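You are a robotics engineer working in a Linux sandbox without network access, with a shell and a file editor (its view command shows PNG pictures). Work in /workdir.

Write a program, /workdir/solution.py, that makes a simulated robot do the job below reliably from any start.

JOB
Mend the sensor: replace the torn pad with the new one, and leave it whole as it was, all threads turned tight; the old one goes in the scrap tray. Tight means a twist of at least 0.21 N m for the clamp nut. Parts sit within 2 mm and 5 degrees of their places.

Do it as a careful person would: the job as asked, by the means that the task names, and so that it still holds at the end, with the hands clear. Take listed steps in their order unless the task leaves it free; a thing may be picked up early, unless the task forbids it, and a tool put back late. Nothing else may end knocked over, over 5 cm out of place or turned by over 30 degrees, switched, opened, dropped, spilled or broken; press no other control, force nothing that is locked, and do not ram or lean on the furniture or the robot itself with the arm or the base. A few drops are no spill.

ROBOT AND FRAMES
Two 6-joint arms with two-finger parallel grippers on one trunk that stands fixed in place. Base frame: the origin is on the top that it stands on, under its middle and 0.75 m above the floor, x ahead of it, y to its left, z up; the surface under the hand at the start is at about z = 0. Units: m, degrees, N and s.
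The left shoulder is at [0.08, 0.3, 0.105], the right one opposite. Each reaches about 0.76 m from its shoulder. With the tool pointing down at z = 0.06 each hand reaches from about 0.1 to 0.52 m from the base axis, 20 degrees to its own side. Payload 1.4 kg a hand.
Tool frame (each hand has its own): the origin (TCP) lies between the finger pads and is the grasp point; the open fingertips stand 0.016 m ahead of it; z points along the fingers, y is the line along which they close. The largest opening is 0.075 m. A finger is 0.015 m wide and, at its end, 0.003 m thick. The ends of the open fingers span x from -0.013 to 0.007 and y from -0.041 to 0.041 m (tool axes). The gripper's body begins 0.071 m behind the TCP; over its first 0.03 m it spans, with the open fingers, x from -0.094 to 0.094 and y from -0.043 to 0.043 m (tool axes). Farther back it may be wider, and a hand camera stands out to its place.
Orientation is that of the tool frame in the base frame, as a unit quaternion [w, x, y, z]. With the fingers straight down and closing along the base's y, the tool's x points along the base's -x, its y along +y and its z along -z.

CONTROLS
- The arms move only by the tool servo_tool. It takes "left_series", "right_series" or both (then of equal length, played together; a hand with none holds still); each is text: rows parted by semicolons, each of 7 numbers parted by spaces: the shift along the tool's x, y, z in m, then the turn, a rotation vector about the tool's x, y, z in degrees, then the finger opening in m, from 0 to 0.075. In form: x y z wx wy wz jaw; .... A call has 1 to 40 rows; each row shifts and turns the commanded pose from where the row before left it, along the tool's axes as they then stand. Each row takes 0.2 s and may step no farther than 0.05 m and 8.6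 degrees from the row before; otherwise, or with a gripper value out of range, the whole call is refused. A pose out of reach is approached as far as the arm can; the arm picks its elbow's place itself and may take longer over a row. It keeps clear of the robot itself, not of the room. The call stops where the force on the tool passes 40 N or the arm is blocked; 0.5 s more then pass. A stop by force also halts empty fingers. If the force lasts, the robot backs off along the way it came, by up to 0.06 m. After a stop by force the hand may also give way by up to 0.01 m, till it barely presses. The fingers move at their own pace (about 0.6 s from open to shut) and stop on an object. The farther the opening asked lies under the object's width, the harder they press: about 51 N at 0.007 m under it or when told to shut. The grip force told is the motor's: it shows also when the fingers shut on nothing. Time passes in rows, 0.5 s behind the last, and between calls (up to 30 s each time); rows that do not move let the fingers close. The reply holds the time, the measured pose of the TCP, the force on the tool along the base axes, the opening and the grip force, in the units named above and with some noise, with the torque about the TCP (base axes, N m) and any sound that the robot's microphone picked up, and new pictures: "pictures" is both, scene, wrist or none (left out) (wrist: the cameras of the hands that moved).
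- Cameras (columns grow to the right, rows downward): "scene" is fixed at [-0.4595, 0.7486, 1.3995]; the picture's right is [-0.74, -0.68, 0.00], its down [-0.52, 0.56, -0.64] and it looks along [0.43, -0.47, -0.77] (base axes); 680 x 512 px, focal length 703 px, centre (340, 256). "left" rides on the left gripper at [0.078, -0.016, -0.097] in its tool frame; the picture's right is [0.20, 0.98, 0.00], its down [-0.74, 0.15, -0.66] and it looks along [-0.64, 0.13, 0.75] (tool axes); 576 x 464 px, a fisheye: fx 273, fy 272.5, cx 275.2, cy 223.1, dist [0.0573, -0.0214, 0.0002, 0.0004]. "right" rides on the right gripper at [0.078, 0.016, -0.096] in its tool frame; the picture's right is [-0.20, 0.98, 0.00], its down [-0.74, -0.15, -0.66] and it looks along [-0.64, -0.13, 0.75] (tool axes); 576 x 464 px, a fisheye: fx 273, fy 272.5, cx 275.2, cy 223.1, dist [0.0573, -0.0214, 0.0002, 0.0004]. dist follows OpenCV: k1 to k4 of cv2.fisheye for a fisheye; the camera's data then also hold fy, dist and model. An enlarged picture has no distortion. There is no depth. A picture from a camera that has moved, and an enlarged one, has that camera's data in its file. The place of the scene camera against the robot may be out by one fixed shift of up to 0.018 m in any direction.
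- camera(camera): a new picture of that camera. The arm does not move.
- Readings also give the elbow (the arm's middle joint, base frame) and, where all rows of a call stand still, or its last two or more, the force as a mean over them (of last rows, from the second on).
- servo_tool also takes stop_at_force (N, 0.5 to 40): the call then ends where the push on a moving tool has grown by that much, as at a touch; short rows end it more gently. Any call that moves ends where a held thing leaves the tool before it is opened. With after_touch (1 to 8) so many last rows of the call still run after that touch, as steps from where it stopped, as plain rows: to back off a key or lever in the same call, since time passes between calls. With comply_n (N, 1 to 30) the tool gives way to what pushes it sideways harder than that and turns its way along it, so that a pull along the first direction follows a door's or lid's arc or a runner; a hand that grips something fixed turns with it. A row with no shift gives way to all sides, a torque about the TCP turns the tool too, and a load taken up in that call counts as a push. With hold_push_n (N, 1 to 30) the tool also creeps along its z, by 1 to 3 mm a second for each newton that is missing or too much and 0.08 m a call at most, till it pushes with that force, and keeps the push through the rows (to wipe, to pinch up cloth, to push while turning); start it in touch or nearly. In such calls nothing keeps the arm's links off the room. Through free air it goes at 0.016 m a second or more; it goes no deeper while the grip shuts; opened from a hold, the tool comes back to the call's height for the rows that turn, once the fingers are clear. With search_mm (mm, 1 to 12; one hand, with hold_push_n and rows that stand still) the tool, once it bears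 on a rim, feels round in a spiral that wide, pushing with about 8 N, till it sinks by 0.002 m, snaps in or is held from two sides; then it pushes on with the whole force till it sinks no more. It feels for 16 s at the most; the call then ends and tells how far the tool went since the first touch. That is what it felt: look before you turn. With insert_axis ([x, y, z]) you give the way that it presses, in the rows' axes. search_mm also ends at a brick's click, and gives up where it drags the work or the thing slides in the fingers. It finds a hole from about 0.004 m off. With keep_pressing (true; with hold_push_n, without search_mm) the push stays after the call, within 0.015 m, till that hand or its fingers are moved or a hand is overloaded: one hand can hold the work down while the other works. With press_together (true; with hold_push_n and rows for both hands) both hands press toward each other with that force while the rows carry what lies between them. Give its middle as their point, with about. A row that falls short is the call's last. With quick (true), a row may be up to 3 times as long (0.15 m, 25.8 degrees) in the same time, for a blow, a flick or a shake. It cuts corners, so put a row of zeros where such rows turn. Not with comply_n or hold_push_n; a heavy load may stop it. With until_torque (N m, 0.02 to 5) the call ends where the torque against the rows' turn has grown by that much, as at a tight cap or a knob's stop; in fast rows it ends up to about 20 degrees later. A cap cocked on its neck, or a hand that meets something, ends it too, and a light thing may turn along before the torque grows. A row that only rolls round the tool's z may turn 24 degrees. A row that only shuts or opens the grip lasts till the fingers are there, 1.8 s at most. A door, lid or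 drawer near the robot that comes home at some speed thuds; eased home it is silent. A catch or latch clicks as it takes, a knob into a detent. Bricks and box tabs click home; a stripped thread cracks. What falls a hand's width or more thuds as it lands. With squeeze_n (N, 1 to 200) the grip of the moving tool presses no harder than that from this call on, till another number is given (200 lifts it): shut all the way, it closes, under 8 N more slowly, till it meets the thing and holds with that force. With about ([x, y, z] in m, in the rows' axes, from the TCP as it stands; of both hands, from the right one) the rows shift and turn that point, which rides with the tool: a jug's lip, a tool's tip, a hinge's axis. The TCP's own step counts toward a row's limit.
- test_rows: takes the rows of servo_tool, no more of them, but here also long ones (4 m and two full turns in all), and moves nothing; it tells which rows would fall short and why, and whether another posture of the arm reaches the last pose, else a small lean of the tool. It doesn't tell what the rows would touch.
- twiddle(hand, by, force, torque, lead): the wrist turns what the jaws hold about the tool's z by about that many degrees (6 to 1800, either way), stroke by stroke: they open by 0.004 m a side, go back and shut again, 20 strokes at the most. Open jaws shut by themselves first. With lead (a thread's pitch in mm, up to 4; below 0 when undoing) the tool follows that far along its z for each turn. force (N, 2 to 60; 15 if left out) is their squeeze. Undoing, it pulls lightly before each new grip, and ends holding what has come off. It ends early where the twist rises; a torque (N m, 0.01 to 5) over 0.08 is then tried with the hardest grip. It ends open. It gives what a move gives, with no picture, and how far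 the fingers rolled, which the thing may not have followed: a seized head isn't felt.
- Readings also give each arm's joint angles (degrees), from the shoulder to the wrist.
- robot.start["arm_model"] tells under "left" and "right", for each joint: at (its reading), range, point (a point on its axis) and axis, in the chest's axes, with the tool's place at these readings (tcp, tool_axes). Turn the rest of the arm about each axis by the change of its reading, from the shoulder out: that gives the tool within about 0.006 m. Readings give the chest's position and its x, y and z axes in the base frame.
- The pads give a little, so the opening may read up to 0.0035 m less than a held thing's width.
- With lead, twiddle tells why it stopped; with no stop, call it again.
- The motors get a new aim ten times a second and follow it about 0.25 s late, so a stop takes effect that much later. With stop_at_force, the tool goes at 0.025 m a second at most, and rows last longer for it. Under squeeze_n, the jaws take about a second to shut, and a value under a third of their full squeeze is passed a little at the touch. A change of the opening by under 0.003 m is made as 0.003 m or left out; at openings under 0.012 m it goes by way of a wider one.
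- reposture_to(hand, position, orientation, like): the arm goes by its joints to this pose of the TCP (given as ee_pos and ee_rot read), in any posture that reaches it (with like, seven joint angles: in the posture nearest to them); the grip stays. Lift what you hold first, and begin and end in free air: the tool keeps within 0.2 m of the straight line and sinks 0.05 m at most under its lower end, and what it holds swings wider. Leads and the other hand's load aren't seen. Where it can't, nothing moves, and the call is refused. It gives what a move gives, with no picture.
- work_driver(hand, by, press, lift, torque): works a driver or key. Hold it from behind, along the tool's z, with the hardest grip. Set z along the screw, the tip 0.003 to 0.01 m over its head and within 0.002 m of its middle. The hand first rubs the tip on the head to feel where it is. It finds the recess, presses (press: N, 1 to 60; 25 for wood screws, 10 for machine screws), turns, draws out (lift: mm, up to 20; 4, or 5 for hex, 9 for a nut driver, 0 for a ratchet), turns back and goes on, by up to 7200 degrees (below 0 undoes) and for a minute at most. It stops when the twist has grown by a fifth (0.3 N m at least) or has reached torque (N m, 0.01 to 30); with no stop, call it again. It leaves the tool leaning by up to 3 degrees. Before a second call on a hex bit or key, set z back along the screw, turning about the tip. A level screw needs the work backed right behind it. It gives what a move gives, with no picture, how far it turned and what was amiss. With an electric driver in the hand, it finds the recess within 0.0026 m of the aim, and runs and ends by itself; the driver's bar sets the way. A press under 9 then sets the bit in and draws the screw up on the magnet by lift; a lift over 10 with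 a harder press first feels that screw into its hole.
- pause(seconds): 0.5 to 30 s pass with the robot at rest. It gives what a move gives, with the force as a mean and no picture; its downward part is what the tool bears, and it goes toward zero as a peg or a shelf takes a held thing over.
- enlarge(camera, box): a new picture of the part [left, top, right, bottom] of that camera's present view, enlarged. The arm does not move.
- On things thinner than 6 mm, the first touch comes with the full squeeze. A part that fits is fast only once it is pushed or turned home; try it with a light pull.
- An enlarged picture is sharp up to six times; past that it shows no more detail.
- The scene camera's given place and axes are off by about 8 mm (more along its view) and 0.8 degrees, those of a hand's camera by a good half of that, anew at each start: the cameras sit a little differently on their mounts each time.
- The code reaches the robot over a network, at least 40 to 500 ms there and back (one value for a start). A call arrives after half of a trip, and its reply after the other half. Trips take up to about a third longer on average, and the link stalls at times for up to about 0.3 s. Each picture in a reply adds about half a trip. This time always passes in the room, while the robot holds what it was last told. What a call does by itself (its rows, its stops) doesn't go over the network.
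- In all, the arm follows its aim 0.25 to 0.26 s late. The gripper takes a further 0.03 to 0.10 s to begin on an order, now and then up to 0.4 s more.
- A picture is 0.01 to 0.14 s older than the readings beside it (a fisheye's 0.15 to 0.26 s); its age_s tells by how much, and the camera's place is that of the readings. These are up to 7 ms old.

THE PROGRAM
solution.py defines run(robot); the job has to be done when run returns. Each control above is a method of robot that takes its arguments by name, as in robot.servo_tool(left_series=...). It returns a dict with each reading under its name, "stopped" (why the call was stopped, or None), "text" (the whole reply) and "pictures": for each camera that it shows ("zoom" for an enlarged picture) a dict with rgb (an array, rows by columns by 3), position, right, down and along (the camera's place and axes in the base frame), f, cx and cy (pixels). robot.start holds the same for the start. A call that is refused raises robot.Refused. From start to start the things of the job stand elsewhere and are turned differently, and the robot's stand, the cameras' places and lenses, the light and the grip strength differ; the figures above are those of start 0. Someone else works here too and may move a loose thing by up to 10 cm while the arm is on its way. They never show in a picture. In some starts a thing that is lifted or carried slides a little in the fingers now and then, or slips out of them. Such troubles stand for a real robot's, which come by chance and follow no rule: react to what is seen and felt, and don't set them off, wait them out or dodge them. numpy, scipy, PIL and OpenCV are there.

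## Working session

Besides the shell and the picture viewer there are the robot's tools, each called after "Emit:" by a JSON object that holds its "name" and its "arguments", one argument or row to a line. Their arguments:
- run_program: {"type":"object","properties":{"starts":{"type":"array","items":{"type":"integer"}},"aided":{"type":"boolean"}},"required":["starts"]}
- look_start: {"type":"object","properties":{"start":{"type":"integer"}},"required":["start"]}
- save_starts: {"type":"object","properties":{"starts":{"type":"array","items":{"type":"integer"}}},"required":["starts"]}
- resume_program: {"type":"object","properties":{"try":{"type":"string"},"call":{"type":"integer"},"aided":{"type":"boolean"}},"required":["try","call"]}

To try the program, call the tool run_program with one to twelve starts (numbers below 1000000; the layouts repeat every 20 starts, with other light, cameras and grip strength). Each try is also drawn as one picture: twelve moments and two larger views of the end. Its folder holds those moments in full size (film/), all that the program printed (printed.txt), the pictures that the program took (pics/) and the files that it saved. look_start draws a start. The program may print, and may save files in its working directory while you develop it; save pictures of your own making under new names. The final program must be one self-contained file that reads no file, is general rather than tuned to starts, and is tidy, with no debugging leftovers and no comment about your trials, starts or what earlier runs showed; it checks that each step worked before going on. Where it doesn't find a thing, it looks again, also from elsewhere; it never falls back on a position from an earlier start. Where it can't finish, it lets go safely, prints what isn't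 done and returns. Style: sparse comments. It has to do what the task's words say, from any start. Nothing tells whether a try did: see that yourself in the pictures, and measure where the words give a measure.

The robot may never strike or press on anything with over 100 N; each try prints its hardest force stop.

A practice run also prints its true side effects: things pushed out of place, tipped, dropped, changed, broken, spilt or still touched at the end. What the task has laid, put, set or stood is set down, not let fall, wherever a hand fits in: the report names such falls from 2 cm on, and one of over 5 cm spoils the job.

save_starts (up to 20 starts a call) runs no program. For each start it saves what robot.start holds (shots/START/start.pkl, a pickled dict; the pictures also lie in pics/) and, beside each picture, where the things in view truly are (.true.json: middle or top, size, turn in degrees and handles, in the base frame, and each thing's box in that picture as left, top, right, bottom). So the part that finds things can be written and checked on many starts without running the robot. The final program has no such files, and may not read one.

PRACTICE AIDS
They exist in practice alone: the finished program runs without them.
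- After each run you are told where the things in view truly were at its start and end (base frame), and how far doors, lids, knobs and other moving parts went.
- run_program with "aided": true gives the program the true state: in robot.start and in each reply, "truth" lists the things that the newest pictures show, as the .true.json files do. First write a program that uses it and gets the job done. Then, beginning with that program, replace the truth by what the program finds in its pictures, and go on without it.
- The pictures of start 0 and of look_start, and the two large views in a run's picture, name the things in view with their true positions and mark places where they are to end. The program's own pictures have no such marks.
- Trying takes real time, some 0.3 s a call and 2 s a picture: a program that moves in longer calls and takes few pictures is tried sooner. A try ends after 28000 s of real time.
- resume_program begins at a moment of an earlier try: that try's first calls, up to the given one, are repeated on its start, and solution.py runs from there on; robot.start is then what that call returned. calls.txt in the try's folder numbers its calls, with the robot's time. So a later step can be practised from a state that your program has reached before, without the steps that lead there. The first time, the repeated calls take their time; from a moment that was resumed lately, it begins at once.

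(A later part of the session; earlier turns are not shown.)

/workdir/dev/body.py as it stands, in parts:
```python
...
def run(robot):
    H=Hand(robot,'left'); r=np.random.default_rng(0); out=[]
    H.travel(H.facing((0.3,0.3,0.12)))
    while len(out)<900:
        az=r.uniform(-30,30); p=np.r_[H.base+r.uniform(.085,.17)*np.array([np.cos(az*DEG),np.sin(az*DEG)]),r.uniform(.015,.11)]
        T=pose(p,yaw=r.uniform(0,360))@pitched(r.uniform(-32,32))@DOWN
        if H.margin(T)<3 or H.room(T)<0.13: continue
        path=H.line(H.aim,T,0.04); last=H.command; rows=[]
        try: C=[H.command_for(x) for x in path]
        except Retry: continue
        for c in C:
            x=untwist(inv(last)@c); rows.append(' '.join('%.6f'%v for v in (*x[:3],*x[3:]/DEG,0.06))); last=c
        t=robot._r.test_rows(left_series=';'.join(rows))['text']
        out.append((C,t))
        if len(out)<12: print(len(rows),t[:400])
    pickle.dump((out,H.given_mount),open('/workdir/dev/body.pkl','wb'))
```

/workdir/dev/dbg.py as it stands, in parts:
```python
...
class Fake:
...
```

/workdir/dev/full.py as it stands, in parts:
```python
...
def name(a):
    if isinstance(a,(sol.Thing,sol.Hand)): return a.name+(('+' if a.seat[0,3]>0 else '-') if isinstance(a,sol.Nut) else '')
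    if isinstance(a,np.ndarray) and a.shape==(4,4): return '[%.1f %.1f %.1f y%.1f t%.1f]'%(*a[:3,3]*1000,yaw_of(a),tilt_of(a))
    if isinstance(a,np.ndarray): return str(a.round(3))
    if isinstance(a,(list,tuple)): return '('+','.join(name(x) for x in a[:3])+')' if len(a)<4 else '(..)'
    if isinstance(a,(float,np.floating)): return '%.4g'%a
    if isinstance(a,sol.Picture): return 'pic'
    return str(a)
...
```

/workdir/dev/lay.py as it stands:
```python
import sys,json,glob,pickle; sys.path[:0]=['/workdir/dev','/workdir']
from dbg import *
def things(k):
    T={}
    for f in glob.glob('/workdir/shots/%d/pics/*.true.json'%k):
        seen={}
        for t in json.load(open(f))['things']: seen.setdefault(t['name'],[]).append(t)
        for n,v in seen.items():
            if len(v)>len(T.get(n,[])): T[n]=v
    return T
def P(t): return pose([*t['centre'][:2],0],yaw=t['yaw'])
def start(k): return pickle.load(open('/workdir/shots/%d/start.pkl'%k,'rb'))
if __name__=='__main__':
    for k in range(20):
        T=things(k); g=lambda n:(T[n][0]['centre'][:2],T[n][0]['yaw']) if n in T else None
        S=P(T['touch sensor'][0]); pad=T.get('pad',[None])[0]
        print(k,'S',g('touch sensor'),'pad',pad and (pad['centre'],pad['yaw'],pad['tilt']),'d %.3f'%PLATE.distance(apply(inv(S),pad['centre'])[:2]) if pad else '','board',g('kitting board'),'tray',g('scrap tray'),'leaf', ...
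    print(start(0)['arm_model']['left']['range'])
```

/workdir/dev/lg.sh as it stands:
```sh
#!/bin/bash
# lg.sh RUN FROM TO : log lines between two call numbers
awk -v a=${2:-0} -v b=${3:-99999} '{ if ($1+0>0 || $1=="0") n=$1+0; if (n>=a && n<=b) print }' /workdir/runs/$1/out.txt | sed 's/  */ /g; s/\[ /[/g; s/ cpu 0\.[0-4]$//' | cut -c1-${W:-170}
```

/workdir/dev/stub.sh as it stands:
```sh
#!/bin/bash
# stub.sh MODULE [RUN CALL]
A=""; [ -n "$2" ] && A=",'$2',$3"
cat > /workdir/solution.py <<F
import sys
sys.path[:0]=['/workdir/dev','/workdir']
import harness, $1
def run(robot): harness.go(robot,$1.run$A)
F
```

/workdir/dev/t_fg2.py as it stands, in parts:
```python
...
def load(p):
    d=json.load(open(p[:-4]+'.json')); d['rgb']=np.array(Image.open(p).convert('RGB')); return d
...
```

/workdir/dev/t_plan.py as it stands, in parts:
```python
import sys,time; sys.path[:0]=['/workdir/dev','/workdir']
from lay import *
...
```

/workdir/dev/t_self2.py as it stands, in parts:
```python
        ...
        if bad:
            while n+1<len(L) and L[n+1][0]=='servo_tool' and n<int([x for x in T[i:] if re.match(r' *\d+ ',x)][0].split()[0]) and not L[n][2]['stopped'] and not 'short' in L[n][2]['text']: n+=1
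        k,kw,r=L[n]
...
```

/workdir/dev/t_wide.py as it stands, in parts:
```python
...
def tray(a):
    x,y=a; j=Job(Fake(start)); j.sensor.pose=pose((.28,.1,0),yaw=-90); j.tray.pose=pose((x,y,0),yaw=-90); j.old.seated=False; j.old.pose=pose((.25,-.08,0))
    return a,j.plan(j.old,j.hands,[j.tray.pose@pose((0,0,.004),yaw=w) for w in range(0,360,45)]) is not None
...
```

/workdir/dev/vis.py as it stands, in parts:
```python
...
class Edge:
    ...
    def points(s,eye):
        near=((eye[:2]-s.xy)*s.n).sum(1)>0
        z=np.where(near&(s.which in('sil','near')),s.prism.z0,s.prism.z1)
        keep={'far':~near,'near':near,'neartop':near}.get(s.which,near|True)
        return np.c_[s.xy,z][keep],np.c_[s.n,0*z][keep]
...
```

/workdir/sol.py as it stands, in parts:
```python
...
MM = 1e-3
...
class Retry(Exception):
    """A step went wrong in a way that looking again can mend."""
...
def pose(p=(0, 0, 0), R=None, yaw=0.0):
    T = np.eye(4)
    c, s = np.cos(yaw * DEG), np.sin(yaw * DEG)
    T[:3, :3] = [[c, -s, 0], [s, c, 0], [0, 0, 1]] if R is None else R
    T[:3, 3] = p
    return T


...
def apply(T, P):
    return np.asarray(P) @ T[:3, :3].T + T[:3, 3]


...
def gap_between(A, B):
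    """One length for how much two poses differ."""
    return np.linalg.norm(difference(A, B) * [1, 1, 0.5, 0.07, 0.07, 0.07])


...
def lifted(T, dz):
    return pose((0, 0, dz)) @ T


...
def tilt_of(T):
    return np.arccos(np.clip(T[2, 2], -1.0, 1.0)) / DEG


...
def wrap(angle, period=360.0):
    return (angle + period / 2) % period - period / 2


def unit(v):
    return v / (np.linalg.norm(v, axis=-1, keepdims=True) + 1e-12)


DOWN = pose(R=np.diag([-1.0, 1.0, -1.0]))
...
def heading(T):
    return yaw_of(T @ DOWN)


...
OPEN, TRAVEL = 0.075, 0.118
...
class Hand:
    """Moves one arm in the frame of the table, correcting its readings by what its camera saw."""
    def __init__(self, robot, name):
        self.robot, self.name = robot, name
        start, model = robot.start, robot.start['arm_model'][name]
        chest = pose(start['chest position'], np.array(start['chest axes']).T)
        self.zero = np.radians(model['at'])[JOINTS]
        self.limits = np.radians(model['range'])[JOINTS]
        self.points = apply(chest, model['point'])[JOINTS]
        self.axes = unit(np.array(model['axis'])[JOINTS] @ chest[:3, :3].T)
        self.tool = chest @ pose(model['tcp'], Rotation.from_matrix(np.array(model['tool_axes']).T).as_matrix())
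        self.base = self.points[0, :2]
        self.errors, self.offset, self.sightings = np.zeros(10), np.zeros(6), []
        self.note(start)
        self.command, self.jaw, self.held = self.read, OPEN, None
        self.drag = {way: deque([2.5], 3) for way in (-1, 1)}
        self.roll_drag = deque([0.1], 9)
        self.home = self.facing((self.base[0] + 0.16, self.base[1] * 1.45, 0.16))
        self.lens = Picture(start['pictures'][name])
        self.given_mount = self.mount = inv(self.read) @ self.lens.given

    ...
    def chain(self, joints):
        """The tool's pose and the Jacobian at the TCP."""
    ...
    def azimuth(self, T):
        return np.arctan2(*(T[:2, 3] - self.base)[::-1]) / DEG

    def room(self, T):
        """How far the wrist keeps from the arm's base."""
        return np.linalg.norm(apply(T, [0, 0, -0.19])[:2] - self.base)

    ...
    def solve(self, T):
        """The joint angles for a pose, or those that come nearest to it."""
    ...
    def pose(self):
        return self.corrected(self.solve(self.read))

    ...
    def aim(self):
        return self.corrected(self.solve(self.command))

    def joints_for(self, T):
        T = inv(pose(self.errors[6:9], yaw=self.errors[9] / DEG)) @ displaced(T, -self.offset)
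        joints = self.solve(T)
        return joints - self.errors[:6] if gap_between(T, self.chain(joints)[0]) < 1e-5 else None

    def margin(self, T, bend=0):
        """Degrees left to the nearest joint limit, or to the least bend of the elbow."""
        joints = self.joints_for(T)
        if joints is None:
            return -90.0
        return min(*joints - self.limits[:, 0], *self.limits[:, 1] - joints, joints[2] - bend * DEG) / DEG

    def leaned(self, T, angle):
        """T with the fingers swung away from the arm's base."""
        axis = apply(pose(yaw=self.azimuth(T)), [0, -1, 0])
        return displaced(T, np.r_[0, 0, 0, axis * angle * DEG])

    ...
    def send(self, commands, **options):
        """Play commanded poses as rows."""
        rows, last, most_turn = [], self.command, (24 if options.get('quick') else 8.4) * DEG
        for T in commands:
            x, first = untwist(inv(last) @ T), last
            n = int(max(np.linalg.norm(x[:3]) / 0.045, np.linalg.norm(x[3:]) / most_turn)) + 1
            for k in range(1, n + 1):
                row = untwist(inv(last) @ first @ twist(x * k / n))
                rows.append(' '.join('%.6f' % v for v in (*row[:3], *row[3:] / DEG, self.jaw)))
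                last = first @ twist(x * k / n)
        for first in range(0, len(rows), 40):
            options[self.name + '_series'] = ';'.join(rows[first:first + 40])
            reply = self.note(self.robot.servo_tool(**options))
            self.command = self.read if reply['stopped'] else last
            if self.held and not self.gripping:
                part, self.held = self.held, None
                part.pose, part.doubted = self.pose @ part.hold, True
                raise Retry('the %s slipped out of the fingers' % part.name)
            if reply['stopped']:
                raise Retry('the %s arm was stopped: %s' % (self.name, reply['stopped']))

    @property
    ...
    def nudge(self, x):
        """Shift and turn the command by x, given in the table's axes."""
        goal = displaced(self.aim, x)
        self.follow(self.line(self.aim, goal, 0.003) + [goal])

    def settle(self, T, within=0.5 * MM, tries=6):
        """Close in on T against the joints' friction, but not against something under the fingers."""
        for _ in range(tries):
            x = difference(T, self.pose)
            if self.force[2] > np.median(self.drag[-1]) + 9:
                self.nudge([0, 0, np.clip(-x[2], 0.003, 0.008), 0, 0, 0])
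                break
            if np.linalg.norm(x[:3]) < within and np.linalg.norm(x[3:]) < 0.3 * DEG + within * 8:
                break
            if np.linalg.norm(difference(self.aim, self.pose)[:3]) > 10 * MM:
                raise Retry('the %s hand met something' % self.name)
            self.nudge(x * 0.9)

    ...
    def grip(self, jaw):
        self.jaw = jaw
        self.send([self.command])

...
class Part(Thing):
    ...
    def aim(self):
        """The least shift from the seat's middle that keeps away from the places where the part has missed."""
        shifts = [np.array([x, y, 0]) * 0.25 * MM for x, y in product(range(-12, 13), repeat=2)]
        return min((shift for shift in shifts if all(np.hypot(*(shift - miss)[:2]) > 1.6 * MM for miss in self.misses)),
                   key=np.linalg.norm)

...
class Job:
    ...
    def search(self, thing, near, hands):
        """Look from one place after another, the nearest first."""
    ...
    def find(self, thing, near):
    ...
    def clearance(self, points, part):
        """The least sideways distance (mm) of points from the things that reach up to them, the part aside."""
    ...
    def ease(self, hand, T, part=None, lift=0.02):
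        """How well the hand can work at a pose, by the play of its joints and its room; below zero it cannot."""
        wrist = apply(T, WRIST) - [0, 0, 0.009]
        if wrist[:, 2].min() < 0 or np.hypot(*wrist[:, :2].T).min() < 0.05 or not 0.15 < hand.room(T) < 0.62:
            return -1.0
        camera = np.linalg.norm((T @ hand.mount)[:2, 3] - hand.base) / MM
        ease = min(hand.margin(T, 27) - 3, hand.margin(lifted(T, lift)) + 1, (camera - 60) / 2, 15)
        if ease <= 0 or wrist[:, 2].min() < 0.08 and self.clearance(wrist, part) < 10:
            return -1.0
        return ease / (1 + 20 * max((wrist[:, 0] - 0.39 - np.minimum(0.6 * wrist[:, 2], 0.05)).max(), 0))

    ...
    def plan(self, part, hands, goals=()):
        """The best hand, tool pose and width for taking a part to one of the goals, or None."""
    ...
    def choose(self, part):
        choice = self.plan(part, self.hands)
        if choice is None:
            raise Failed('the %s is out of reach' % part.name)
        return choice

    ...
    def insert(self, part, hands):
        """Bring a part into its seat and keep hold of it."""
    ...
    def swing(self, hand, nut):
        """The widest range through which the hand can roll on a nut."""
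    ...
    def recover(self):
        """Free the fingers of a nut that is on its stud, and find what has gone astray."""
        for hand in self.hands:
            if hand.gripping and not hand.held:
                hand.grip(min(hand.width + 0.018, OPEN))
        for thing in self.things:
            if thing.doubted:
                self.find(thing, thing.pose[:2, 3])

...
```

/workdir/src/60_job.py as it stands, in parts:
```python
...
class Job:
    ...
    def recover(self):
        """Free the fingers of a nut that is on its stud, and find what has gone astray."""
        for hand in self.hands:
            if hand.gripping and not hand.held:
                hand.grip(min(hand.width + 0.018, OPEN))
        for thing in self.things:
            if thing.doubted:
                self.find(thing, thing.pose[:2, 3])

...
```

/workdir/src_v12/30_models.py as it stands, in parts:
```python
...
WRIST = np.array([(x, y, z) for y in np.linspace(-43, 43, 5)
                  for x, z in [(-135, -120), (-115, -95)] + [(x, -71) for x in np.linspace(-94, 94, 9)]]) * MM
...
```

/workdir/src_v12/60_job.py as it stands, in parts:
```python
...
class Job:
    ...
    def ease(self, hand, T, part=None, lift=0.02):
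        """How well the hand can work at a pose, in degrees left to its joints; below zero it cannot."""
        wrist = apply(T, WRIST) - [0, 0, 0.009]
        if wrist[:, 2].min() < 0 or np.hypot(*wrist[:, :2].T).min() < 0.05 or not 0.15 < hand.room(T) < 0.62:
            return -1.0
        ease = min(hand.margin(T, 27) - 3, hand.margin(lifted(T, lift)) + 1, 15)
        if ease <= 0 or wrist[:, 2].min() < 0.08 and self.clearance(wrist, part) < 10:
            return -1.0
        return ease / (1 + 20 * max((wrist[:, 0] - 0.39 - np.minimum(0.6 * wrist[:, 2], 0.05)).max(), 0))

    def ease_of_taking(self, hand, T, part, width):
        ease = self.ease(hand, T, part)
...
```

```bash
cd /workdir && grep -n "WRIST\|GRIPPER_HULL\|FINGER_HULL" src/*.py | head -12; sed -n 1,77p src/30_models.py | grep -n -A4 "WRIST\|HULL"; cat > /tmp/b.py <<'E'
import sys; sys.path[:0]=['dev','.']
from dbg import *
import pickle,re,collections
out,M=pickle.load(open('dev/body.pkl','rb'))
st=pickle.load(open('shots/0/start.pkl','rb')); H=Hand(Fake(st),'left')
print(H.points.round(3))
rows=[]
for C,t in out:
    T=C[-1]; n=len(C)
    blocked='short' in t
    last=blocked and re.search(r'row %d\b'%n,t) is not None
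    W=apply(T,WRIST); d=np.linalg.norm(W[:,:2]-H.base,axis=1)
    rows.append((blocked,last,H.room(T),np.linalg.norm((T@M)[:2,3]-H.base),d.min(),np.linalg.norm(T[:2,3]-H.base),T[2,3],tilt_of(T@DOWN),*np.degrees(H.solve(T))))
R=np.array(rows)
print(R[:,0].mean(),R[:,1].mean())
print([t[:300] for _,t in out if 'short' in t][:3])
for c,nm in ((2,'room'),(3,'cam'),(4,'wrist'),(5,'tcp')):
    e=np.percentile(R[:,c],np.linspace(0,100,11)); print(nm,[('%.0f'%(a*1000),'%.2f'%R[(R[:,c]>=a)&(R[:,c]<=b),0].mean()) for a,b in zip(e,e[1:])])
np.set_printoptions(linewidth=200,suppress=True,precision=0)
print((R[(R[:,0]>0)&(R[:,2]>.15)]*[1,1,1000,1000,1000,1000,1000,1,1,1,1,1,1,1]))
E
python /tmp/b.py
```

```text
src/30_models.py:62:FINGER_HULL = FINGER_FRONT + FINGER_BACK + [(7, 0, 16), (7, 24, -50), (7, 24, -72), (7, 0, -72), (-40, 0, -25),
src/30_models.py:64:GRIPPER_HULL = [(x, y, z) for x in (-94, 8) for y in (-60, 60) for z in (-60, -140)]
src/30_models.py:65:WRIST = np.array([(x, y, z) for y in np.linspace(-43, 43, 5)
src/40_hand.py:278:        for hull in (on_finger(FINGER_HULL, -1, self.width), on_finger(FINGER_HULL, 1, self.width), GRIPPER_HULL):
src/60_job.py:41:        P = apply(inv(self.sensor.pose) @ T, np.vstack([apply(part.hold, part.shape.corners()), WRIST]))
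src/60_job.py:210:        wrist = apply(T, WRIST) - [0, 0, 0.009]
src/60_job.py:222:            fingers = np.vstack([on_finger(FINGER_HULL, side, width + spare * MM) * MM
62:FINGER_HULL = FINGER_FRONT + FINGER_BACK + [(7, 0, 16), (7, 24, -50), (7, 24, -72), (7, 0, -72), (-40, 0, -25),
63-                                            (-55, 0, -43), (-75, 0, -66), (-75, 24, -72)]
64:GRIPPER_HULL = [(x, y, z) for x in (-94, 8) for y in (-60, 60) for z in (-60, -140)]
65:WRIST = np.array([(x, y, z) for y in np.linspace(-43, 43, 5)
66-                  for x, z in [(-135, -120), (-115, -95)] + [(x, -71) for x in np.linspace(-94, 94, 9)]]) * MM
67-
68-
69-def on_finger(points, side, width):
[[0.06 0.3  0.06]
 [0.08 0.3  0.1 ]
 [0.19 0.3  0.34]
 [0.44 0.3  0.37]
 [0.48 0.3  0.3 ]
 [0.44 0.3  0.26]]
0.11444444444444445 0.09555555555555556
["left hand would fall short: row 5 (row 5: the arm would meet the robot's body; short by 0.025 m and 3.0 degrees; no clear posture reaches the last pose from here; it does with the tool turned by [-11.0, 10.0, 4.0] degrees about the base axes)", "left hand would fall short: row 5 (row 5: the arm would meet the robot's body; short by 0.014 m and 3.0 degrees; no clear posture reaches the last pose from here; it does with the tool turned by [-12.0, 8.0, 3.0] degrees about the base axes)", "left hand would fall short: row 4 (row 4: the arm would meet the robot's body; short by 0.011 m and 1.0 degrees; no clear posture reaches the last pose from here; it does with the tool turned by [-2.0, 15.0, 0.0] degrees about the base axes)"]
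room [('130', '0.33'), ('136', '0.26'), ('142', '0.24'), ('148', '0.06'), ('154', '0.10'), ('159', '0.01'), ('166', '0.11'), ('176', '0.03'), ('189', '0.00'), ('206', '0.00')]
cam [('34', '0.42'), ('77', '0.13'), ('93', '0.04'), ('106', '0.08'), ('117', '0.01'), ('132', '0.04'), ('144', '0.04'), ('158', '0.08'), ('172', '0.14'), ('189', '0.14')]
wrist [('9', '0.34'), ('42', '0.26'), ('56', '0.11'), ('67', '0.16'), ('75', '0.22'), ('83', '0.03'), ('88', '0.01'), ('95', '0.00'), ('102', '0.01'), ('111', '0.00')]
tcp [('85', '0.48'), ('108', '0.29'), ('123', '0.13'), ('132', '0.10'), ('139', '0.03'), ('144', '0.01'), ('150', '0.02'), ('155', '0.03'), ('160', '0.04'), ('165', '0.00')]
[[   1.    1.  173.   69.   44.  108.   19.   20.   -7.    0.  137.   63.   90.   -1.]
 [   1.    1.  172.   65.   38.   96.   22.   24.  -25.    1.  137.   65.   90.    0.]
 [   1.    1.  158.  155.  110.  161.   47.   28.   72.  -14.  145.   61.  115.  -64.]
 [   1.    1.  160.  190.   81.  125.   50.   26.   27.  -27.  142.   76.  114.  115.]
 [   1.    1.  168.  114.   53.  103.   83.   31.   -9.   -6.  133.   81.   75.   27.]
 [   1.    1.  180.   79.   42.  104.   20.   30.   40.    5.  138.   65.  101.  -20.]
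 [   1.    1.  155.  203.   80.  132.   20.   14.  -20.  -28.  148.   65.  103.  111.]
 [   1.    1.  171.   64.   26.   91.   27.   29.   -5.    2.  139.   67.   98.  -15.]
 [   1.    1.  170.   57.   32.   87.   38.   26.   14.   -0.  136.   70.   93.   -5.]
 [   1.    1.  172.   67.   40.  112.   21.   19.  -13.   -1.  137.   62.   93.  -10.]
 [   1.    1.  157.   53.   27.   89.   68.   21.  -22.   -9.  133.   76.   90.    0.]
 [   1.    1.  187.   79.   45.  114.   27.   25.   36.    4.  134.   66.   96.  -14.]
 [   1.    1.  154.   50.   16.   90.   79.   21.   14.  -11.  132.   79.   95.  -13.]
 [   1.    1.  154.   49.   25.   94.   77.   19.    8.  -11.  132.   78.   93.   -9.]
 [   1.    1.  151.   72.   46.  134.   19.    5.   15.  -10.  140.   56.   90.    5.]
 [   1.    1.  175.   65.   29.   92.   41.   29.   -3.    1.  136.   71.   98.  -14.]
 [   1.    1.  173.   77.   42.   99.   31.   31.   13.    3.  139.   68.  103.  -22.]
 [   1.    1.  156.   77.   61.  157.   42.    0.  -11.  -13.  135.   57.   90.   -9.]
 [   1.    1.  155.  162.   77.  120.   21.   27.  -41.  -26.  148.   68.   65. -114.]
 [   1.    1.  172.   76.   56.  133.   28.   12.    3.   -4.  135.   61.   91.   -3.]
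 [   1.    1.  181.   79.   57.  130.   24.   16.  -26.   -1.  134.   62.   92.   -6.]
 [   1.    1.  172.   68.   42.  116.   39.   18.  -17.   -4.  134.   67.   93.  -11.]
 [   1.    1.  157.   82.   54.  101.   78.   30.   18.   -9.  136.   79.  106.  -30.]
 [   1.    1.  157.   81.   53.  157.   27.    0.  -21.  -12.  138.   54.   90.  -19.]]
```

```bash
cd /workdir && cat > /tmp/g3.py <<'E'
import sys,pickle
sys.path[:0]=['dev','.']
from dbg import *
for d,ks in [('041_start201',range(366,392)),('041_start209',range(376,380))]:
    with open('runs/%s/log.pkl'%d,'rb') as f:
        k=0; last=None
        while True:
            try: n,kw,r=pickle.load(f)
            except Exception: break
            if k in ks and n=='servo_tool':
                side='left' if 'left_series' in kw else 'right'
                rows=np.array([[float(v) for v in x.split()] for x in kw[side+'_series'].split(';')])
                t=r['text']; i=t.find('out of reach')
                print(k,side,len(rows),'sum',(rows[:,:3].sum(0)*1000).round(1),'pos',np.round(np.array(r[side+'_ee_pos'])*1000,1),'dt %.1f'%(r['clock']-last),t[i:].split('\n')[0][43:] if i>=0 else '')
                if k==367: print(t[:900])
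            last=r.get('clock',last)
            k+=1
E
python /tmp/g3.py; W=170 dev/lg.sh 041_start201 360 395
```

```text
366 left 7 sum [ 18.5   0.1 -39.2] pos [215.3 359.8  62.5] dt 2.1 
367 left 10 sum [ 87.4 -24.7  41.4] pos [161.2 278.9  62.9] dt 2.3 can: row 8 (row 8: the arm would meet the robot's body; short by 0.003 m and 1.0 degrees)
clock: 634.7
left_ee_pos: [0.1612, 0.2789, 0.0629]
left_ee_rot: [-0.175, -0.476, 0.857, -0.095]
left_contact_force: [2.0, 2.1, -0.6]
left_torque: [0.04, 0.03, -0.06]
left_width: 0.0536
left_grip_force: 33.7
left_joint angles: [-23.3, -12.7, 0.0, 138.3, 73.7, 77.3, 32.6]
left_elbow: [0.0247, 0.285, 0.3631]
left hand out of reach, approached as far as the arm can: row 8 (row 8: the arm would meet the robot's body; short by 0.003 m and 1.0 degrees)
right_ee_pos: [0.2337, -0.4375, 0.1644]
right_ee_rot: [0.011, 0.322, 0.946, 0.025]
right_contact_force: [-0.3, 0.6, -1.2]
right_torque: [-0.07, 0.02, 0.06]
right_width: 0.0465
right_grip_force: 0.1
right_joint angles: [-40.3, -1.1, 0.0, 96.7, 84.2, 86.8, -2.7]
right_elbow: [0.071, -0.31, 0.3691]
left joints allow a turn about the tool's z of: [40.0, 0.0]
chest position: [-0.0, 0.0001, 0.105]
chest axes: [[1.0, 0.0, 0.0], [0.0, 1.0, 0.0], [0.0, 0.
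368 left 5 sum [-6.6 -2.7 20.5] pos [162.1 275.3  41.7] dt 1.6 
369 left 2 sum [-0.8 -0.   1.8] pos [162.7 275.1  39.3] dt 1.1 
370 left 2 sum [-0.8 -0.   1.8] pos [162.9 274.8  37.1] dt 1.0 
371 left 2 sum [-0.8 -0.   1.8] pos [163.5 275.3  35.2] dt 1.1 
372 left 2 sum [-0.8 -0.   1.8] pos [163.1 275.2  33.4] dt 1.0 
373 left 2 sum [-0.8 -0.   1.8] pos [163.1 274.8  31.6] dt 1.1 
374 left 2 sum [-0.8 -0.   1.8] pos [162.2 274.7  29.4] dt 1.0 
375 left 2 sum [-0.8 -0.   1.8] pos [163.1 275.2  27.6] dt 1.1 
376 left 2 sum [-0.8 -0.   1.8] pos [162.7 275.   25.5] dt 1.0 
377 left 2 sum [-0.8 -0.   1.8] pos [163.4 275.   24.3] dt 1.1 
378 left 2 sum [-0.8 -0.   1.8] pos [162.  274.4  23.1] dt 1.1 
379 left 2 sum [-0.8 -0.   1.8] pos [161.2 272.9  22.2] dt 1.0 
380 left 2 sum [-0.8 -0.   1.8] pos [160.5 272.5  22.1] dt 1.1 
381 left 2 sum [ 2.1  1.1 -1.4] pos [160.2 272.1  22.3] dt 1.0 
382 left 1 sum [0. 0. 0.] pos [160. 272.  22.] dt 1.1 
383 left 8 sum [ 11.4   0.3 -25.5] pos [160.2 271.3  22. ] dt 1.0 can: row 1 (row 1: the arm would meet the robot's body; short by 0.004 m and 0.0 degrees)
384 left 14 sum [ 39.4   0.4 -86.7] pos [160.7 271.8  22.2] dt 1.1 can: row 1 (row 1: the arm would meet the robot's body; short by 0.008 m and 0.0 degrees)
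385 left 14 sum [ -95.1   53.3 -161.8] pos [160.7 271.7  22.2] dt 0.9 can: row 1 (row 1: the arm would meet the robot's body; short by 0.032 m and 2.0 degrees)
386 left 14 sum [ 38.1   2.6 -87.7] pos [160.7 271.7  22. ] dt 1.5 can: row 1 (row 1: the arm would meet the robot's body; short by 0.008 m and 0.0 degrees)
387 left 23 sum [  44.6 -121.1 -118.7] pos [160.7 271.8  22. ] dt 0.9 can: row 1 (row 1: the arm would meet the robot's body; short by 0.033 m and 5.0 degrees)
389 left 14 sum [ 38.4   0.4 -87.8] pos [160.9 271.5  22.3] dt 2.2 can: row 1 (row 1: the arm would meet the robot's body; short by 0.008 m and 0.0 degrees)
390 left 9 sum [ 18.9 -96.4 -90. ] pos [243.3 216.2 114. ] dt 2.4 
391 left 9 sum [ 0.6 -1.6 53.8] pos [242.  215.1  61. ] dt 2.5 
376 right 3 sum [ 2.3 -1.8  4.5] pos [158.9 210.5  38.1] dt 1.3 
377 right 13 sum [-36.1   0.8 -86.2] pos [162.2 211.8 122.9] dt 3.6 can: row 12 (row 12: the arm can't take that pose from this posture; short by 0.006 m and 0.0 degrees)
378 right 31 sum [ 319.4 -446.8 -148.3] pos [ 229.4 -431.5  162. ] dt 7.0 
379 left 12 sum [ 162.1 -173.1   53.7] pos [162.  218.  117.9] dt 3.1 
 360 623.5 see l clamp frame 8 q 1.00 n 241 innov [-1. -2.2 1. -0.2 -0.8 0. ] [228.2 368.7 0.5 y-150.7 t1.6]
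 362 625.6 see l clamp frame 8 q 1.00 n 241 innov [-0. 0.1 0.2 0.2 0. 0. ] [228.4 368.6 0.7 y-150.7 t1.5]
 364 629.0 settle [234.0 371.5 19.1 y24.8 t156.9] 0.0008 -> at [234.6 371.1 18.8 y29.4 t23.2] lag [-1. 1.5 -0.7 0.5 -0. 0.1] w 71.4 F [-0.2 -1.7 0.9] M [-0.07 0.01 0.04]
 365 630.3 grip 50.0 at [233.7 371.4 18.7 y29.4 t23.2] lag [-0.1 1.2 -0.6 0.5 -0. 0.1] w 53.6 F [3.4 0.2 0.6] M [0.02 -0.02 0.03]
 380 649.0 feel -1 0.035 -> True at [178.7 288.6 19.4 y59.4 t22.5] lag [2.3 0.8 -5.2 -0.1 -1. 0.7] w 53.6 F [0.8 1.4 9.4] M [0.43 -0.03 -0.17]
 380 649.0 release left
 385 654.1 === MOVED clamp frame [175.6 283.6 1.2 y-120.7 t1.0]
Looking again: dev: moved
 385 654.1 set_aside clamp nut-
 385 654.1 plan clamp nut- (left,right) -> (left,[257.8 218.4 16.2 y-144.7 t180.0],0.0275) 
 385 654.1 find_room left (left) clamp nut-
 388 656.5 plan clamp nut- (left,right) -> (left,[257.8 218.4 16.2 y-144.7 t180.0],0.0275) 
 388 656.5 take clamp nut- left [257.8 218.4 16.2 y-144.7 t180.0] 0.0275
 392 663.6 see l clamp nut- 8 q 0.39 n 82 innov [3.3 -2.9 0.7 0.2 -0.1 -0. ] [262.1 217.6 -2.0 y29.9 t0.3] cpu 2.2
 394 667.9 see l clamp nut- 8 q 0.85 n 140 innov [-0.6 -0.3 0.5 0.7 -0.7 0. ] [261.8 217.4 -1.5 y29.9 t1.3] cpu 1.4
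```

```bash
cd /workdir && cat > /tmp/e.py <<'E'
import sys
sys.path.insert(0,'/workdir/dev'); from ed import F
with F('40_hand.py') as f:
    f.rep("""        self.command, self.jaw, self.held = self.read, OPEN, None
""","""        self.command, self.jaw, self.held = self.read, OPEN, None
        self.barred, self.cornered = [], False
""")
    f.rep("""    def leaned(self, T, angle):""","""    def leeway(self, T):
        \"\"\"How far (mm) the wrist, counted half, and the camera stay from where the arm's base bars them.\"\"\"
        command = self.chain(self.joints_for(T))[0]
        camera = np.linalg.norm((command @ self.mount)[:2, 3] - self.base)
        return min((self.room(command) - 0.155) / 2, camera - 0.08) / MM

    def leaned(self, T, angle):""")
    f.rep("""            self.command = self.read if reply['stopped'] else last
""","""            self.command, self.cornered = last, 'out of reach' in reply['text']
            if self.cornered:
                self.barred.append(self.aim)
            if self.cornered or reply['stopped']:
                self.command = self.read
""")
    f.rep("""            if reply['stopped']:
                raise Retry('the %s arm was stopped: %s' % (self.name, reply['stopped']))
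""","""            if self.cornered or reply['stopped']:
                raise Retry('the %s arm was stopped: %s' % (self.name, reply['stopped'] or 'out of reach'))
""")
    f.rep("""    def settle(self, T, within""","""    def back_off(self):
        \"\"\"Make a small step toward the middle of the arm's range.\"\"\"
        middle = apply(pose((*self.base, 0), yaw=np.clip(self.azimuth(self.aim), -45, 45)), [0.27, 0, 0])
        self.nudge([*unit(middle[:2] - self.aim[:2, 3]) * 0.012, 0.003, 0, 0, 0])

    def settle(self, T, within""")
with F('60_job.py') as f:
    f.rep("""        camera = np.linalg.norm((T @ hand.mount)[:2, 3] - hand.base) / MM
        ease = min(hand.margin(T, 27) - 3, hand.margin(lifted(T, lift)) + 1, (camera - 60) / 2, 15)
        if ease <= 0 or wrist[:, 2].min() < 0.08 and self.clearance(wrist, part) < 10:
            return -1.0
""","""        ease = min(hand.margin(T, 27) - 3, hand.margin(lifted(T, lift)) + 1, 15)
        ease = min(ease, hand.leeway(T)) if ease > 0 else ease
        if ease <= 0 or wrist[:, 2].min() < 0.08 and self.clearance(wrist, part) < 10:
            return -1.0
        ease *= 0.1 ** sum(gap_between(T, lifted(barred, (T - barred)[2, 3])) < 0.025 for barred in hand.barred)
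""")
    f.rep("""        \"\"\"Free the fingers of a nut that is on its stud, and find what has gone astray.\"\"\"
        for hand in self.hands:
""","""        \"\"\"Free the hands, also of a nut that is on its stud, and find what has gone astray.\"\"\"
        for hand in self.hands:
            if hand.cornered:
                hand.back_off()
""")
E
python /tmp/e.py && dev/build.sh && awk 'length>120' sol.py; cat dev/t_map.py; cat dev/t_plan.py | head -40
```

```text
import sys; sys.path[:0]=['dev','.']
from dbg import *
import pickle
st=pickle.load(open('shots/197/start.pkl','rb')); J=Job(Fake(st)); J.sensor.pose=pose((0.3,-0.9,0)); J.tray.pose=pose((0.3,-1.2,0))
part={'nut':J.nuts[0],'frame':J.frame,'pad':J.new}[sys.argv[1]]; part.seated=False
yaw=float(sys.argv[2])
for x in np.arange(0.50,0.04,-0.025):
    row=''
    for y in np.arange(0.56,-0.03,-0.025):
        part.pose=pose((x,y,0),yaw=yaw); c=J.plan(part,J.hands)
        row+='.' if c is None else '#' if tilt_of(c[1]@DOWN)<2 else '%d'%(tilt_of(c[1]@DOWN)//7)
    print('%.3f'%x,row)
import sys,time; sys.path[:0]=['/workdir/dev','/workdir']
from lay import *
for k in range(20):
    T=things(k); J=Job(Fake(start(k))); J.sensor.pose=P(T['touch sensor'][0]); J.tray.pose=P(T['scrap tray'][0]); p=T['pad'][0]
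    J.new.pose=pose([*p['centre'][:2],p['centre'][2]-.009],yaw=p['yaw']); f=lambda c:c and (c[0].name[0],*c[1:])
    t=time.time()
    print(k,[[J.swing(h,n) for h in J.hands] for n in J.nuts],'frame',f(J.plan(J.frame)),'old',f(J.plan(J.old,[J.tray.pose@pose((0,0,.004),yaw=a) for a in range(0,360,45)])),'new',f(J.plan(J.new,[J.sensor.pose@J.new.seat@pose(yaw=a) for a in (0,180)])),'%.1f s'%(time.time()-t))
```

```bash
cd /workdir && cat > /tmp/e.py <<'E'
import sys
sys.path.insert(0,'/workdir/dev'); from ed import F
with F('60_job.py') as f:
    f.rep("""            if hand.cornered:
                hand.back_off()
            if hand.gripping and not hand.held:
                hand.grip(min(hand.width + 0.018, OPEN))
""","""            if hand.gripping and not hand.held:
                hand.grip(min(hand.width + 0.018, OPEN))
            elif hand.cornered:
                hand.back_off()
""")
E
python /tmp/e.py && dev/build.sh && (python dev/t_map.py nut 0 > /tmp/m1 & python dev/t_map.py frame 20 > /tmp/m2; wait; python dev/t_map.py pad 10 > /tmp/m3 &  python dev/t_map.py pad 55 > /tmp/m4; wait; paste /tmp/m1 /tmp/m2 /tmp/m3 /tmp/m4)
```

```text
0.500 ######################33	0.500 2221111111###11111122333	0.500 22##############11222333	0.500 22211111############2233
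0.475 ########################	0.475 21111#############111232	0.475 ##################112222	0.475 21111################332
0.450 ########################	0.450 111#################1121	0.450 1###################1122	0.450 111###################2#
0.425 ########################	0.425 1#####################11	0.425 #####################111	0.425 1#######################
0.400 ########################	0.400 #######################1	0.400 ######################1#	0.400 ########################
0.375 ########################	0.375 ########################	0.375 ########################	0.375 ########################
0.350 ########################	0.350 ########################	0.350 ########################	0.350 ########################
0.325 ########################	0.325 ########################	0.325 ########################	0.325 ########################
0.300 ########################	0.300 ########################	0.300 ########################	0.300 ########################
0.275 ########################	0.275 ########################	0.275 ########################	0.275 ########################
0.250 ########################	0.250 ########################	0.250 ########################	0.250 ########################
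0.225 ########################	0.225 #########1111###########	0.225 #########1111###########	0.225 #########1111###########
0.200 ########222222##########	0.200 #######11222221#########	0.200 #######12222211#########	0.200 #######11223311#########
0.175 #######23333322#########	0.175 ######1233333322########	0.175 ######1233333321########	0.175 ######1233333331########
0.150 ######233444432#########	0.150 #####123333333321######1	0.150 #####1233...333#########	0.150 #####12333...3321#######
0.125 #####2344..443##########	0.125 ####12333...32321###1#2#	0.125 ####1233.....33#########	0.125 ####1233....33321#######
0.100 #####234...443##########	0.100 ####1333....2232##12#332	0.100 ####1333.....32#########	0.100 ####123.....33221####...
0.075 #####244...443#######...	0.075 ####233.....331###2333..	0.075 ####123......32####.....	0.075 ####133.....33221###....
0.050 #####234...443######....	0.050 ####233.....332###13....	0.050 ####123......32####.....	0.050 ####123......3221###....
```

```bash
cd /workdir && cat > dev/t_plan.py <<'E'
import sys,time; sys.path[:0]=['/workdir/dev','/workdir']
from lay import *
import sol, sol_v13
for k in range(20):
    T=things(k); res=[]
    for M in (sol_v13,sol):
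        J=M.Job(Fake(start(k))); J.sensor.pose=P(T['touch sensor'][0]); J.tray.pose=P(T['scrap tray'][0]); p=T['pad'][0]
        J.new.pose=pose([*p['centre'][:2],p['centre'][2]-.009],yaw=p['yaw']); f=lambda c:c and (c[0].name[0],round(tilt_of(c[1]@DOWN)),round(wrap(heading(c[1])-c[0].azimuth(c[1]))),round(c[2]*1000))
        res.append(str(([[J.swing(h,n) for h in J.hands] for n in J.nuts],'frame',f(J.plan(J.frame,J.hands)),'old',f(J.plan(J.old,J.hands,[J.tray.pose@pose((0,0,.004),yaw=a) for a in range(0,360,45)])),'new',f(J.plan(J.new,J.hands,[J.sensor.pose@J.new.seat@pose(yaw=a) for a in (0,180)])))))
    print(k,'same' if res[0]==res[1] else '\n'+res[0]+'\n'+res[1])
E
python dev/t_plan.py
```

```text
0 same
1 same
2 same
3 same
4 same
5 same
6 same
7 same
8 same
9 same
10 same
11 same
12 same
13 same
14 same
15 same
16 same
17 same
18 same
19 same
```

```bash
cd /workdir && dev/stub.sh near && cat solution.py
```

```text
import sys
sys.path[:0]=['/workdir/dev','/workdir']
import harness, near
def run(robot): harness.go(robot,near.run)
```

Emit:
{"name": "run_program", "arguments": {
  "starts": [204,206,209,201],
  "aided": true
}}

```text
start 204: the program ran to its end; ended at 2243 s after 1145 calls; force stops 0; side effects: none; picture: runs/043_start204/film.png
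truly, at the start (base frame, m): touch sensor middle [0.214, 0.164, 0.032], turned -100.0 degrees; pad middle [0.311, 0.461, 0.009], turned -9.0 degrees; clamp frame middle [0.214, 0.164, 0.052], turned -100.0 degrees; clamp nut middle [0.222, 0.21, 0.063], turned -100.0 degrees; clamp nut middle [0.206, 0.119, 0.063], turned -100.0 degrees; torn pad middle [0.214, 0.164, 0.052], turned -100.0 degrees; scrap top [0.322, -0.265, 0.004], turned -83.0 degrees; kitting board middle [0.385, 0.35, 0.004], turned -107.0 degrees; scrap tray middle [0.322, -0.265, 0.013], turned -83.0 degrees; small white box middle [0.531, 0.451, 0.034], turned -90.0 degrees; violet test lamp middle [0.486, -0.486, 0.042], turned 142.0 degrees; test lamp switch middle [0.467, -0.511, 0.03], turned to 7.0 degrees (shut -7.0, open 7.0); leaflet middle [0.539, -0.023, 0.133], turned -95.0 degrees; tracker power switch middle [0.495, -0.65, 0.051], turned to -7.0 degrees (shut -7.0, open 7.0); grey lead middle [0.126, -0.594, 0.011]; log key middle [0.495, -0.7, 0.048], slid to -0.0 (shut 0.0, open 0.005)
truly, at the end (base frame, m): touch sensor middle [0.212, 0.164, 0.032], turned -101.0 degrees; pad middle [0.212, 0.165, 0.052], turned 79.0 degrees; clamp frame middle [0.211, 0.165, 0.051], turned -101.0 degrees; clamp nut middle [0.221, 0.209, 0.063], turned 125.0 degrees; clamp nut middle [0.203, 0.119, 0.063], turned -50.0 degrees; torn pad middle [0.322, -0.268, 0.013], turned -178.0 degrees; scrap top [0.323, -0.265, 0.004], turned -83.0 degrees; grey lead middle [0.126, -0.594, 0.011]; scrap tray middle [0.323, -0.265, 0.013], turned -83.0 degrees; kitting board middle [0.385, 0.35, 0.004], turned -107.0 degrees; grey plug middle [0.028, -0.57, 0.015], turned -90.0 degrees; test lamp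 switch middle [0.467, -0.511, 0.03], turned to 7.0 degrees (shut -7.0, open 7.0); violet test lamp middle [0.486, -0.486, 0.042], turned 142.0 degrees; grey plug middle [0.028, -0.618, 0.015], turned -90.0 degrees; yellow lead middle [0.125, -0.688, 0.011]; table scale tare button middle [0.244, 0.72, 0.019], slid to -0.0 (shut 0.0, open 0.002)
truly, parts that move: test lamp switch turns from -7 (shut) to 7 (open) degrees: 7 at the start, 7 to 7 on the way, 7 at the end; tracker power switch turns from -7 (shut) to 7 (open) degrees: -7 at the start, -7 to -7 on the way, -7 at the end; log key slides from 0 (shut) to 5 (open) mm: -0 at the start, -0 to -0 on the way, -0 at the end; table scale tare button slides from 0 (shut) to 2 (open) mm: -0 at the start, -0 to -0 on the way, -0 at the end

start 206: the program ran to its end; ended at 1372 s after 834 calls; force stops 0; side effects: none; picture: runs/043_start206/film.png
truly, at the start (base frame, m): touch sensor middle [0.319, -0.09, 0.032], turned -130.0 degrees; pad middle [0.415, 0.252, 0.017], turned -113.0 degrees; clamp frame middle [0.319, -0.09, 0.052], turned -130.0 degrees; clamp nut middle [0.349, -0.054, 0.063], turned -130.0 degrees; clamp nut middle [0.29, -0.125, 0.063], turned -130.0 degrees; torn pad middle [0.319, -0.09, 0.052], turned -130.0 degrees; scrap top [0.319, -0.322, 0.004], turned -66.0 degrees; scrap tray middle [0.319, -0.322, 0.013], turned -66.0 degrees; kitting board middle [0.384, 0.197, 0.004], turned -79.0 degrees; small white box middle [0.531, 0.351, 0.034], turned -90.0 degrees; leaflet middle [0.547, -0.122, 0.133], turned -85.0 degrees; violet test lamp middle [0.486, -0.586, 0.042], turned 142.0 degrees; test lamp switch middle [0.467, -0.611, 0.03], turned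 to 7.0 degrees (shut -7.0, open 7.0); table scale middle [0.33, 0.675, 0.009], turned -90.0 degrees; mailer box lid middle [0.79, -0.147, 0.075], turned to -0.0 degrees (shut 0.0, open 125.0)
truly, at the end (base frame, m): touch sensor middle [0.32, -0.09, 0.032], turned -130.0 degrees; pad middle [0.32, -0.09, 0.052], turned 50.0 degrees; clamp frame middle [0.32, -0.09, 0.051], turned -130.0 degrees; clamp nut middle [0.349, -0.054, 0.063], turned -22.0 degrees; clamp nut middle [0.29, -0.125, 0.063], turned -166.0 degrees; torn pad middle [0.327, -0.318, 0.013], turned 116.0 degrees; scrap top [0.329, -0.319, 0.004], turned -69.0 degrees; scrap tray middle [0.329, -0.319, 0.013], turned -69.0 degrees; table scale tare button middle [0.244, 0.62, 0.019], slid to -0.0 (shut 0.0, open 0.002); grey lead middle [0.126, -0.694, 0.011]; table scale middle [0.33, 0.675, 0.009], turned -90.0 degrees; kitting board middle [0.384, 0.197, 0.004], turned -79.0 degrees; grey plug middle [0.028, -0.67, 0.015], turned -90.0 degrees; test lamp switch middle [0.467, -0.611, 0.03], turned to 7.0 degrees (shut -7.0, open 7.0); small white box middle [0.531, 0.351, 0.034], turned -90.0 degrees; violet test lamp middle [0.486, -0.586, 0.042], turned 142.0 degrees
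truly, parts that move: test lamp switch turns from -7 (shut) to 7 (open) degrees: 7 at the start, 7 to 7 on the way, 7 at the end; mailer box lid turns from 0 (shut) to 125 (open) degrees: -0 at the start, -0 to -0 on the way, -0 at the end; table scale tare button slides from 0 (shut) to 2 (open) mm: -0 at the start, -0 to -0 on the way, -0 at the end

start 209: the program ran to its end; ended at 1778 s after 976 calls; force stops 0; side effects: none; picture: runs/043_start209/film.png
truly, at the start (base frame, m): touch sensor middle [0.215, -0.018, 0.032], turned -131.0 degrees; pad middle [0.273, 0.138, 0.009], turned 25.0 degrees; clamp frame middle [0.215, -0.018, 0.052], turned -131.0 degrees; clamp nut middle [0.245, 0.016, 0.063], turned -131.0 degrees; clamp nut middle [0.185, -0.053, 0.063], turned -131.0 degrees; torn pad middle [0.215, -0.018, 0.052], turned -131.0 degrees; scrap top [0.258, -0.347, 0.004], turned -95.0 degrees; small white box middle [0.481, 0.351, 0.034], turned -90.0 degrees; kitting board middle [0.295, 0.286, 0.004], turned -111.0 degrees; leaflet middle [0.505, -0.056, 0.133], turned -93.0 degrees; scrap tray middle [0.258, -0.347, 0.013], turned -95.0 degrees; mailer box lid middle [0.74, -0.147, 0.075], turned to -0.0 degrees (shut 0.0, open 125.0); violet test lamp middle [0.436, -0.586, 0.042], turned 142.0 degrees; large mailer box middle [0.772, -0.148, 0.041], turned -91.0 degrees; test lamp switch middle [0.417, -0.611, 0.03], turned to 7.0 degrees (shut -7.0, open 7.0); table scale middle [0.28, 0.675, 0.009], turned -90.0 degrees
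truly, at the end (base frame, m): touch sensor middle [0.216, -0.019, 0.032], turned -131.0 degrees; pad middle [0.216, -0.019, 0.052], turned 49.0 degrees; clamp frame middle [0.216, -0.019, 0.051], turned -131.0 degrees; clamp nut middle [0.246, 0.016, 0.063], turned 69.0 degrees; clamp nut middle [0.185, -0.053, 0.063], turned 158.0 degrees; torn pad middle [0.258, -0.351, 0.013], turned 151.0 degrees; scrap top [0.258, -0.347, 0.004], turned -95.0 degrees; scrap tray middle [0.258, -0.347, 0.013], turned -95.0 degrees; table scale tare button middle [0.194, 0.62, 0.019], slid to -0.0 (shut 0.0, open 0.002); kitting board middle [0.295, 0.286, 0.004], turned -111.0 degrees; table scale middle [0.28, 0.675, 0.009], turned -90.0 degrees; test lamp switch middle [0.417, -0.611, 0.03], turned to 7.0 degrees (shut -7.0, open 7.0); violet test lamp middle [0.436, -0.586, 0.042], turned 142.0 degrees; small white box middle [0.482, 0.35, 0.034], turned -90.0 degrees; grey lead middle [0.076, -0.694, 0.011]; grey plug middle [-0.022, -0.67, 0.015], turned -90.0 degrees
truly, parts that move: mailer box lid turns from 0 (shut) to 125 (open) degrees: -0 at the start, -0 to -0 on the way, -0 at the end; test lamp switch turns from -7 (shut) to 7 (open) degrees: 7 at the start, 7 to 7 on the way, 7 at the end; table scale tare button slides from 0 (shut) to 2 (open) mm: -0 at the start, -0 to -0 on the way, -0 at the end; tracker power switch turns from -7 (shut) to 7 (open) degrees: -7 at the start, -7 to -7 on the way, -7 at the end; log key slides from 0 (shut) to 5 (open) mm: -0 at the start, -0 to -0 on the way, -0 at the end

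start 201: the program ran to its end; ended at 1363 s after 768 calls; force stops 0; side effects: none; picture: runs/043_start201/film.png
truly, at the start (base frame, m): touch sensor middle [0.265, 0.044, 0.032], turned -73.0 degrees; pad middle [0.337, 0.244, 0.017], turned 40.0 degrees; clamp frame middle [0.265, 0.044, 0.052], turned -73.0 degrees; clamp nut middle [0.252, 0.087, 0.063], turned -73.0 degrees; clamp nut middle [0.279, 0.0, 0.063], turned -73.0 degrees; torn pad middle [0.265, 0.044, 0.052], turned -73.0 degrees; scrap top [0.369, -0.233, 0.004], turned -106.0 degrees; kitting board middle [0.373, 0.248, 0.004], turned -90.0 degrees; scrap tray middle [0.369, -0.233, 0.013], turned -106.0 degrees; small white box middle [0.531, 0.401, 0.034], turned -90.0 degrees; leaflet middle [0.565, 0.089, 0.133], turned -91.0 degrees; violet test lamp middle [0.486, -0.536, 0.042], turned 142.0 degrees; test lamp switch middle [0.467, -0.561, 0.03], turned to 7.0 degrees (shut -7.0, open 7.0); tracker power switch middle [0.495, -0.7, 0.051], turned to -7.0 degrees (shut -7.0, open 7.0); mailer box lid middle [0.79, -0.097, 0.075], turned to -0.0 degrees (shut 0.0, open 125.0)
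truly, at the end (base frame, m): touch sensor middle [0.266, 0.043, 0.032], turned -72.0 degrees; pad middle [0.266, 0.044, 0.052], turned -73.0 degrees; clamp frame middle [0.265, 0.044, 0.052], turned -72.0 degrees; clamp nut middle [0.102, -0.423, 0.014], turned 53.0 degrees; clamp nut middle [0.28, 0.0, 0.063], turned -141.0 degrees; torn pad middle [0.37, -0.236, 0.013], turned -88.0 degrees; scrap top [0.369, -0.233, 0.004], turned -106.0 degrees; grey lead middle [0.126, -0.644, 0.011]; table scale tare button middle [0.244, 0.67, 0.019], slid to -0.0 (shut 0.0, open 0.002); kitting board middle [0.373, 0.248, 0.004], turned -90.0 degrees; scrap tray middle [0.369, -0.233, 0.013], turned -106.0 degrees; test lamp switch middle [0.467, -0.561, 0.03], turned to 7.0 degrees (shut -7.0, open 7.0); violet test lamp middle [0.486, -0.536, 0.042], turned 142.0 degrees; grey plug middle [0.028, -0.62, 0.015], turned -90.0 degrees; grey plug middle [0.028, -0.668, 0.015], turned -90.0 degrees; yellow lead middle [0.125, -0.738, 0.011]
truly, parts that move: test lamp switch turns from -7 (shut) to 7 (open) degrees: 7 at the start, 7 to 7 on the way, 7 at the end; tracker power switch turns from -7 (shut) to 7 (open) degrees: -7 at the start, -7 to -7 on the way, -7 at the end; mailer box lid turns from 0 (shut) to 125 (open) degrees: -0 at the start, -0 to -0 on the way, -0 at the end; table scale tare button slides from 0 (shut) to 2 (open) mm: -0 at the start, -0 to -0 on the way, -0 at the end
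```

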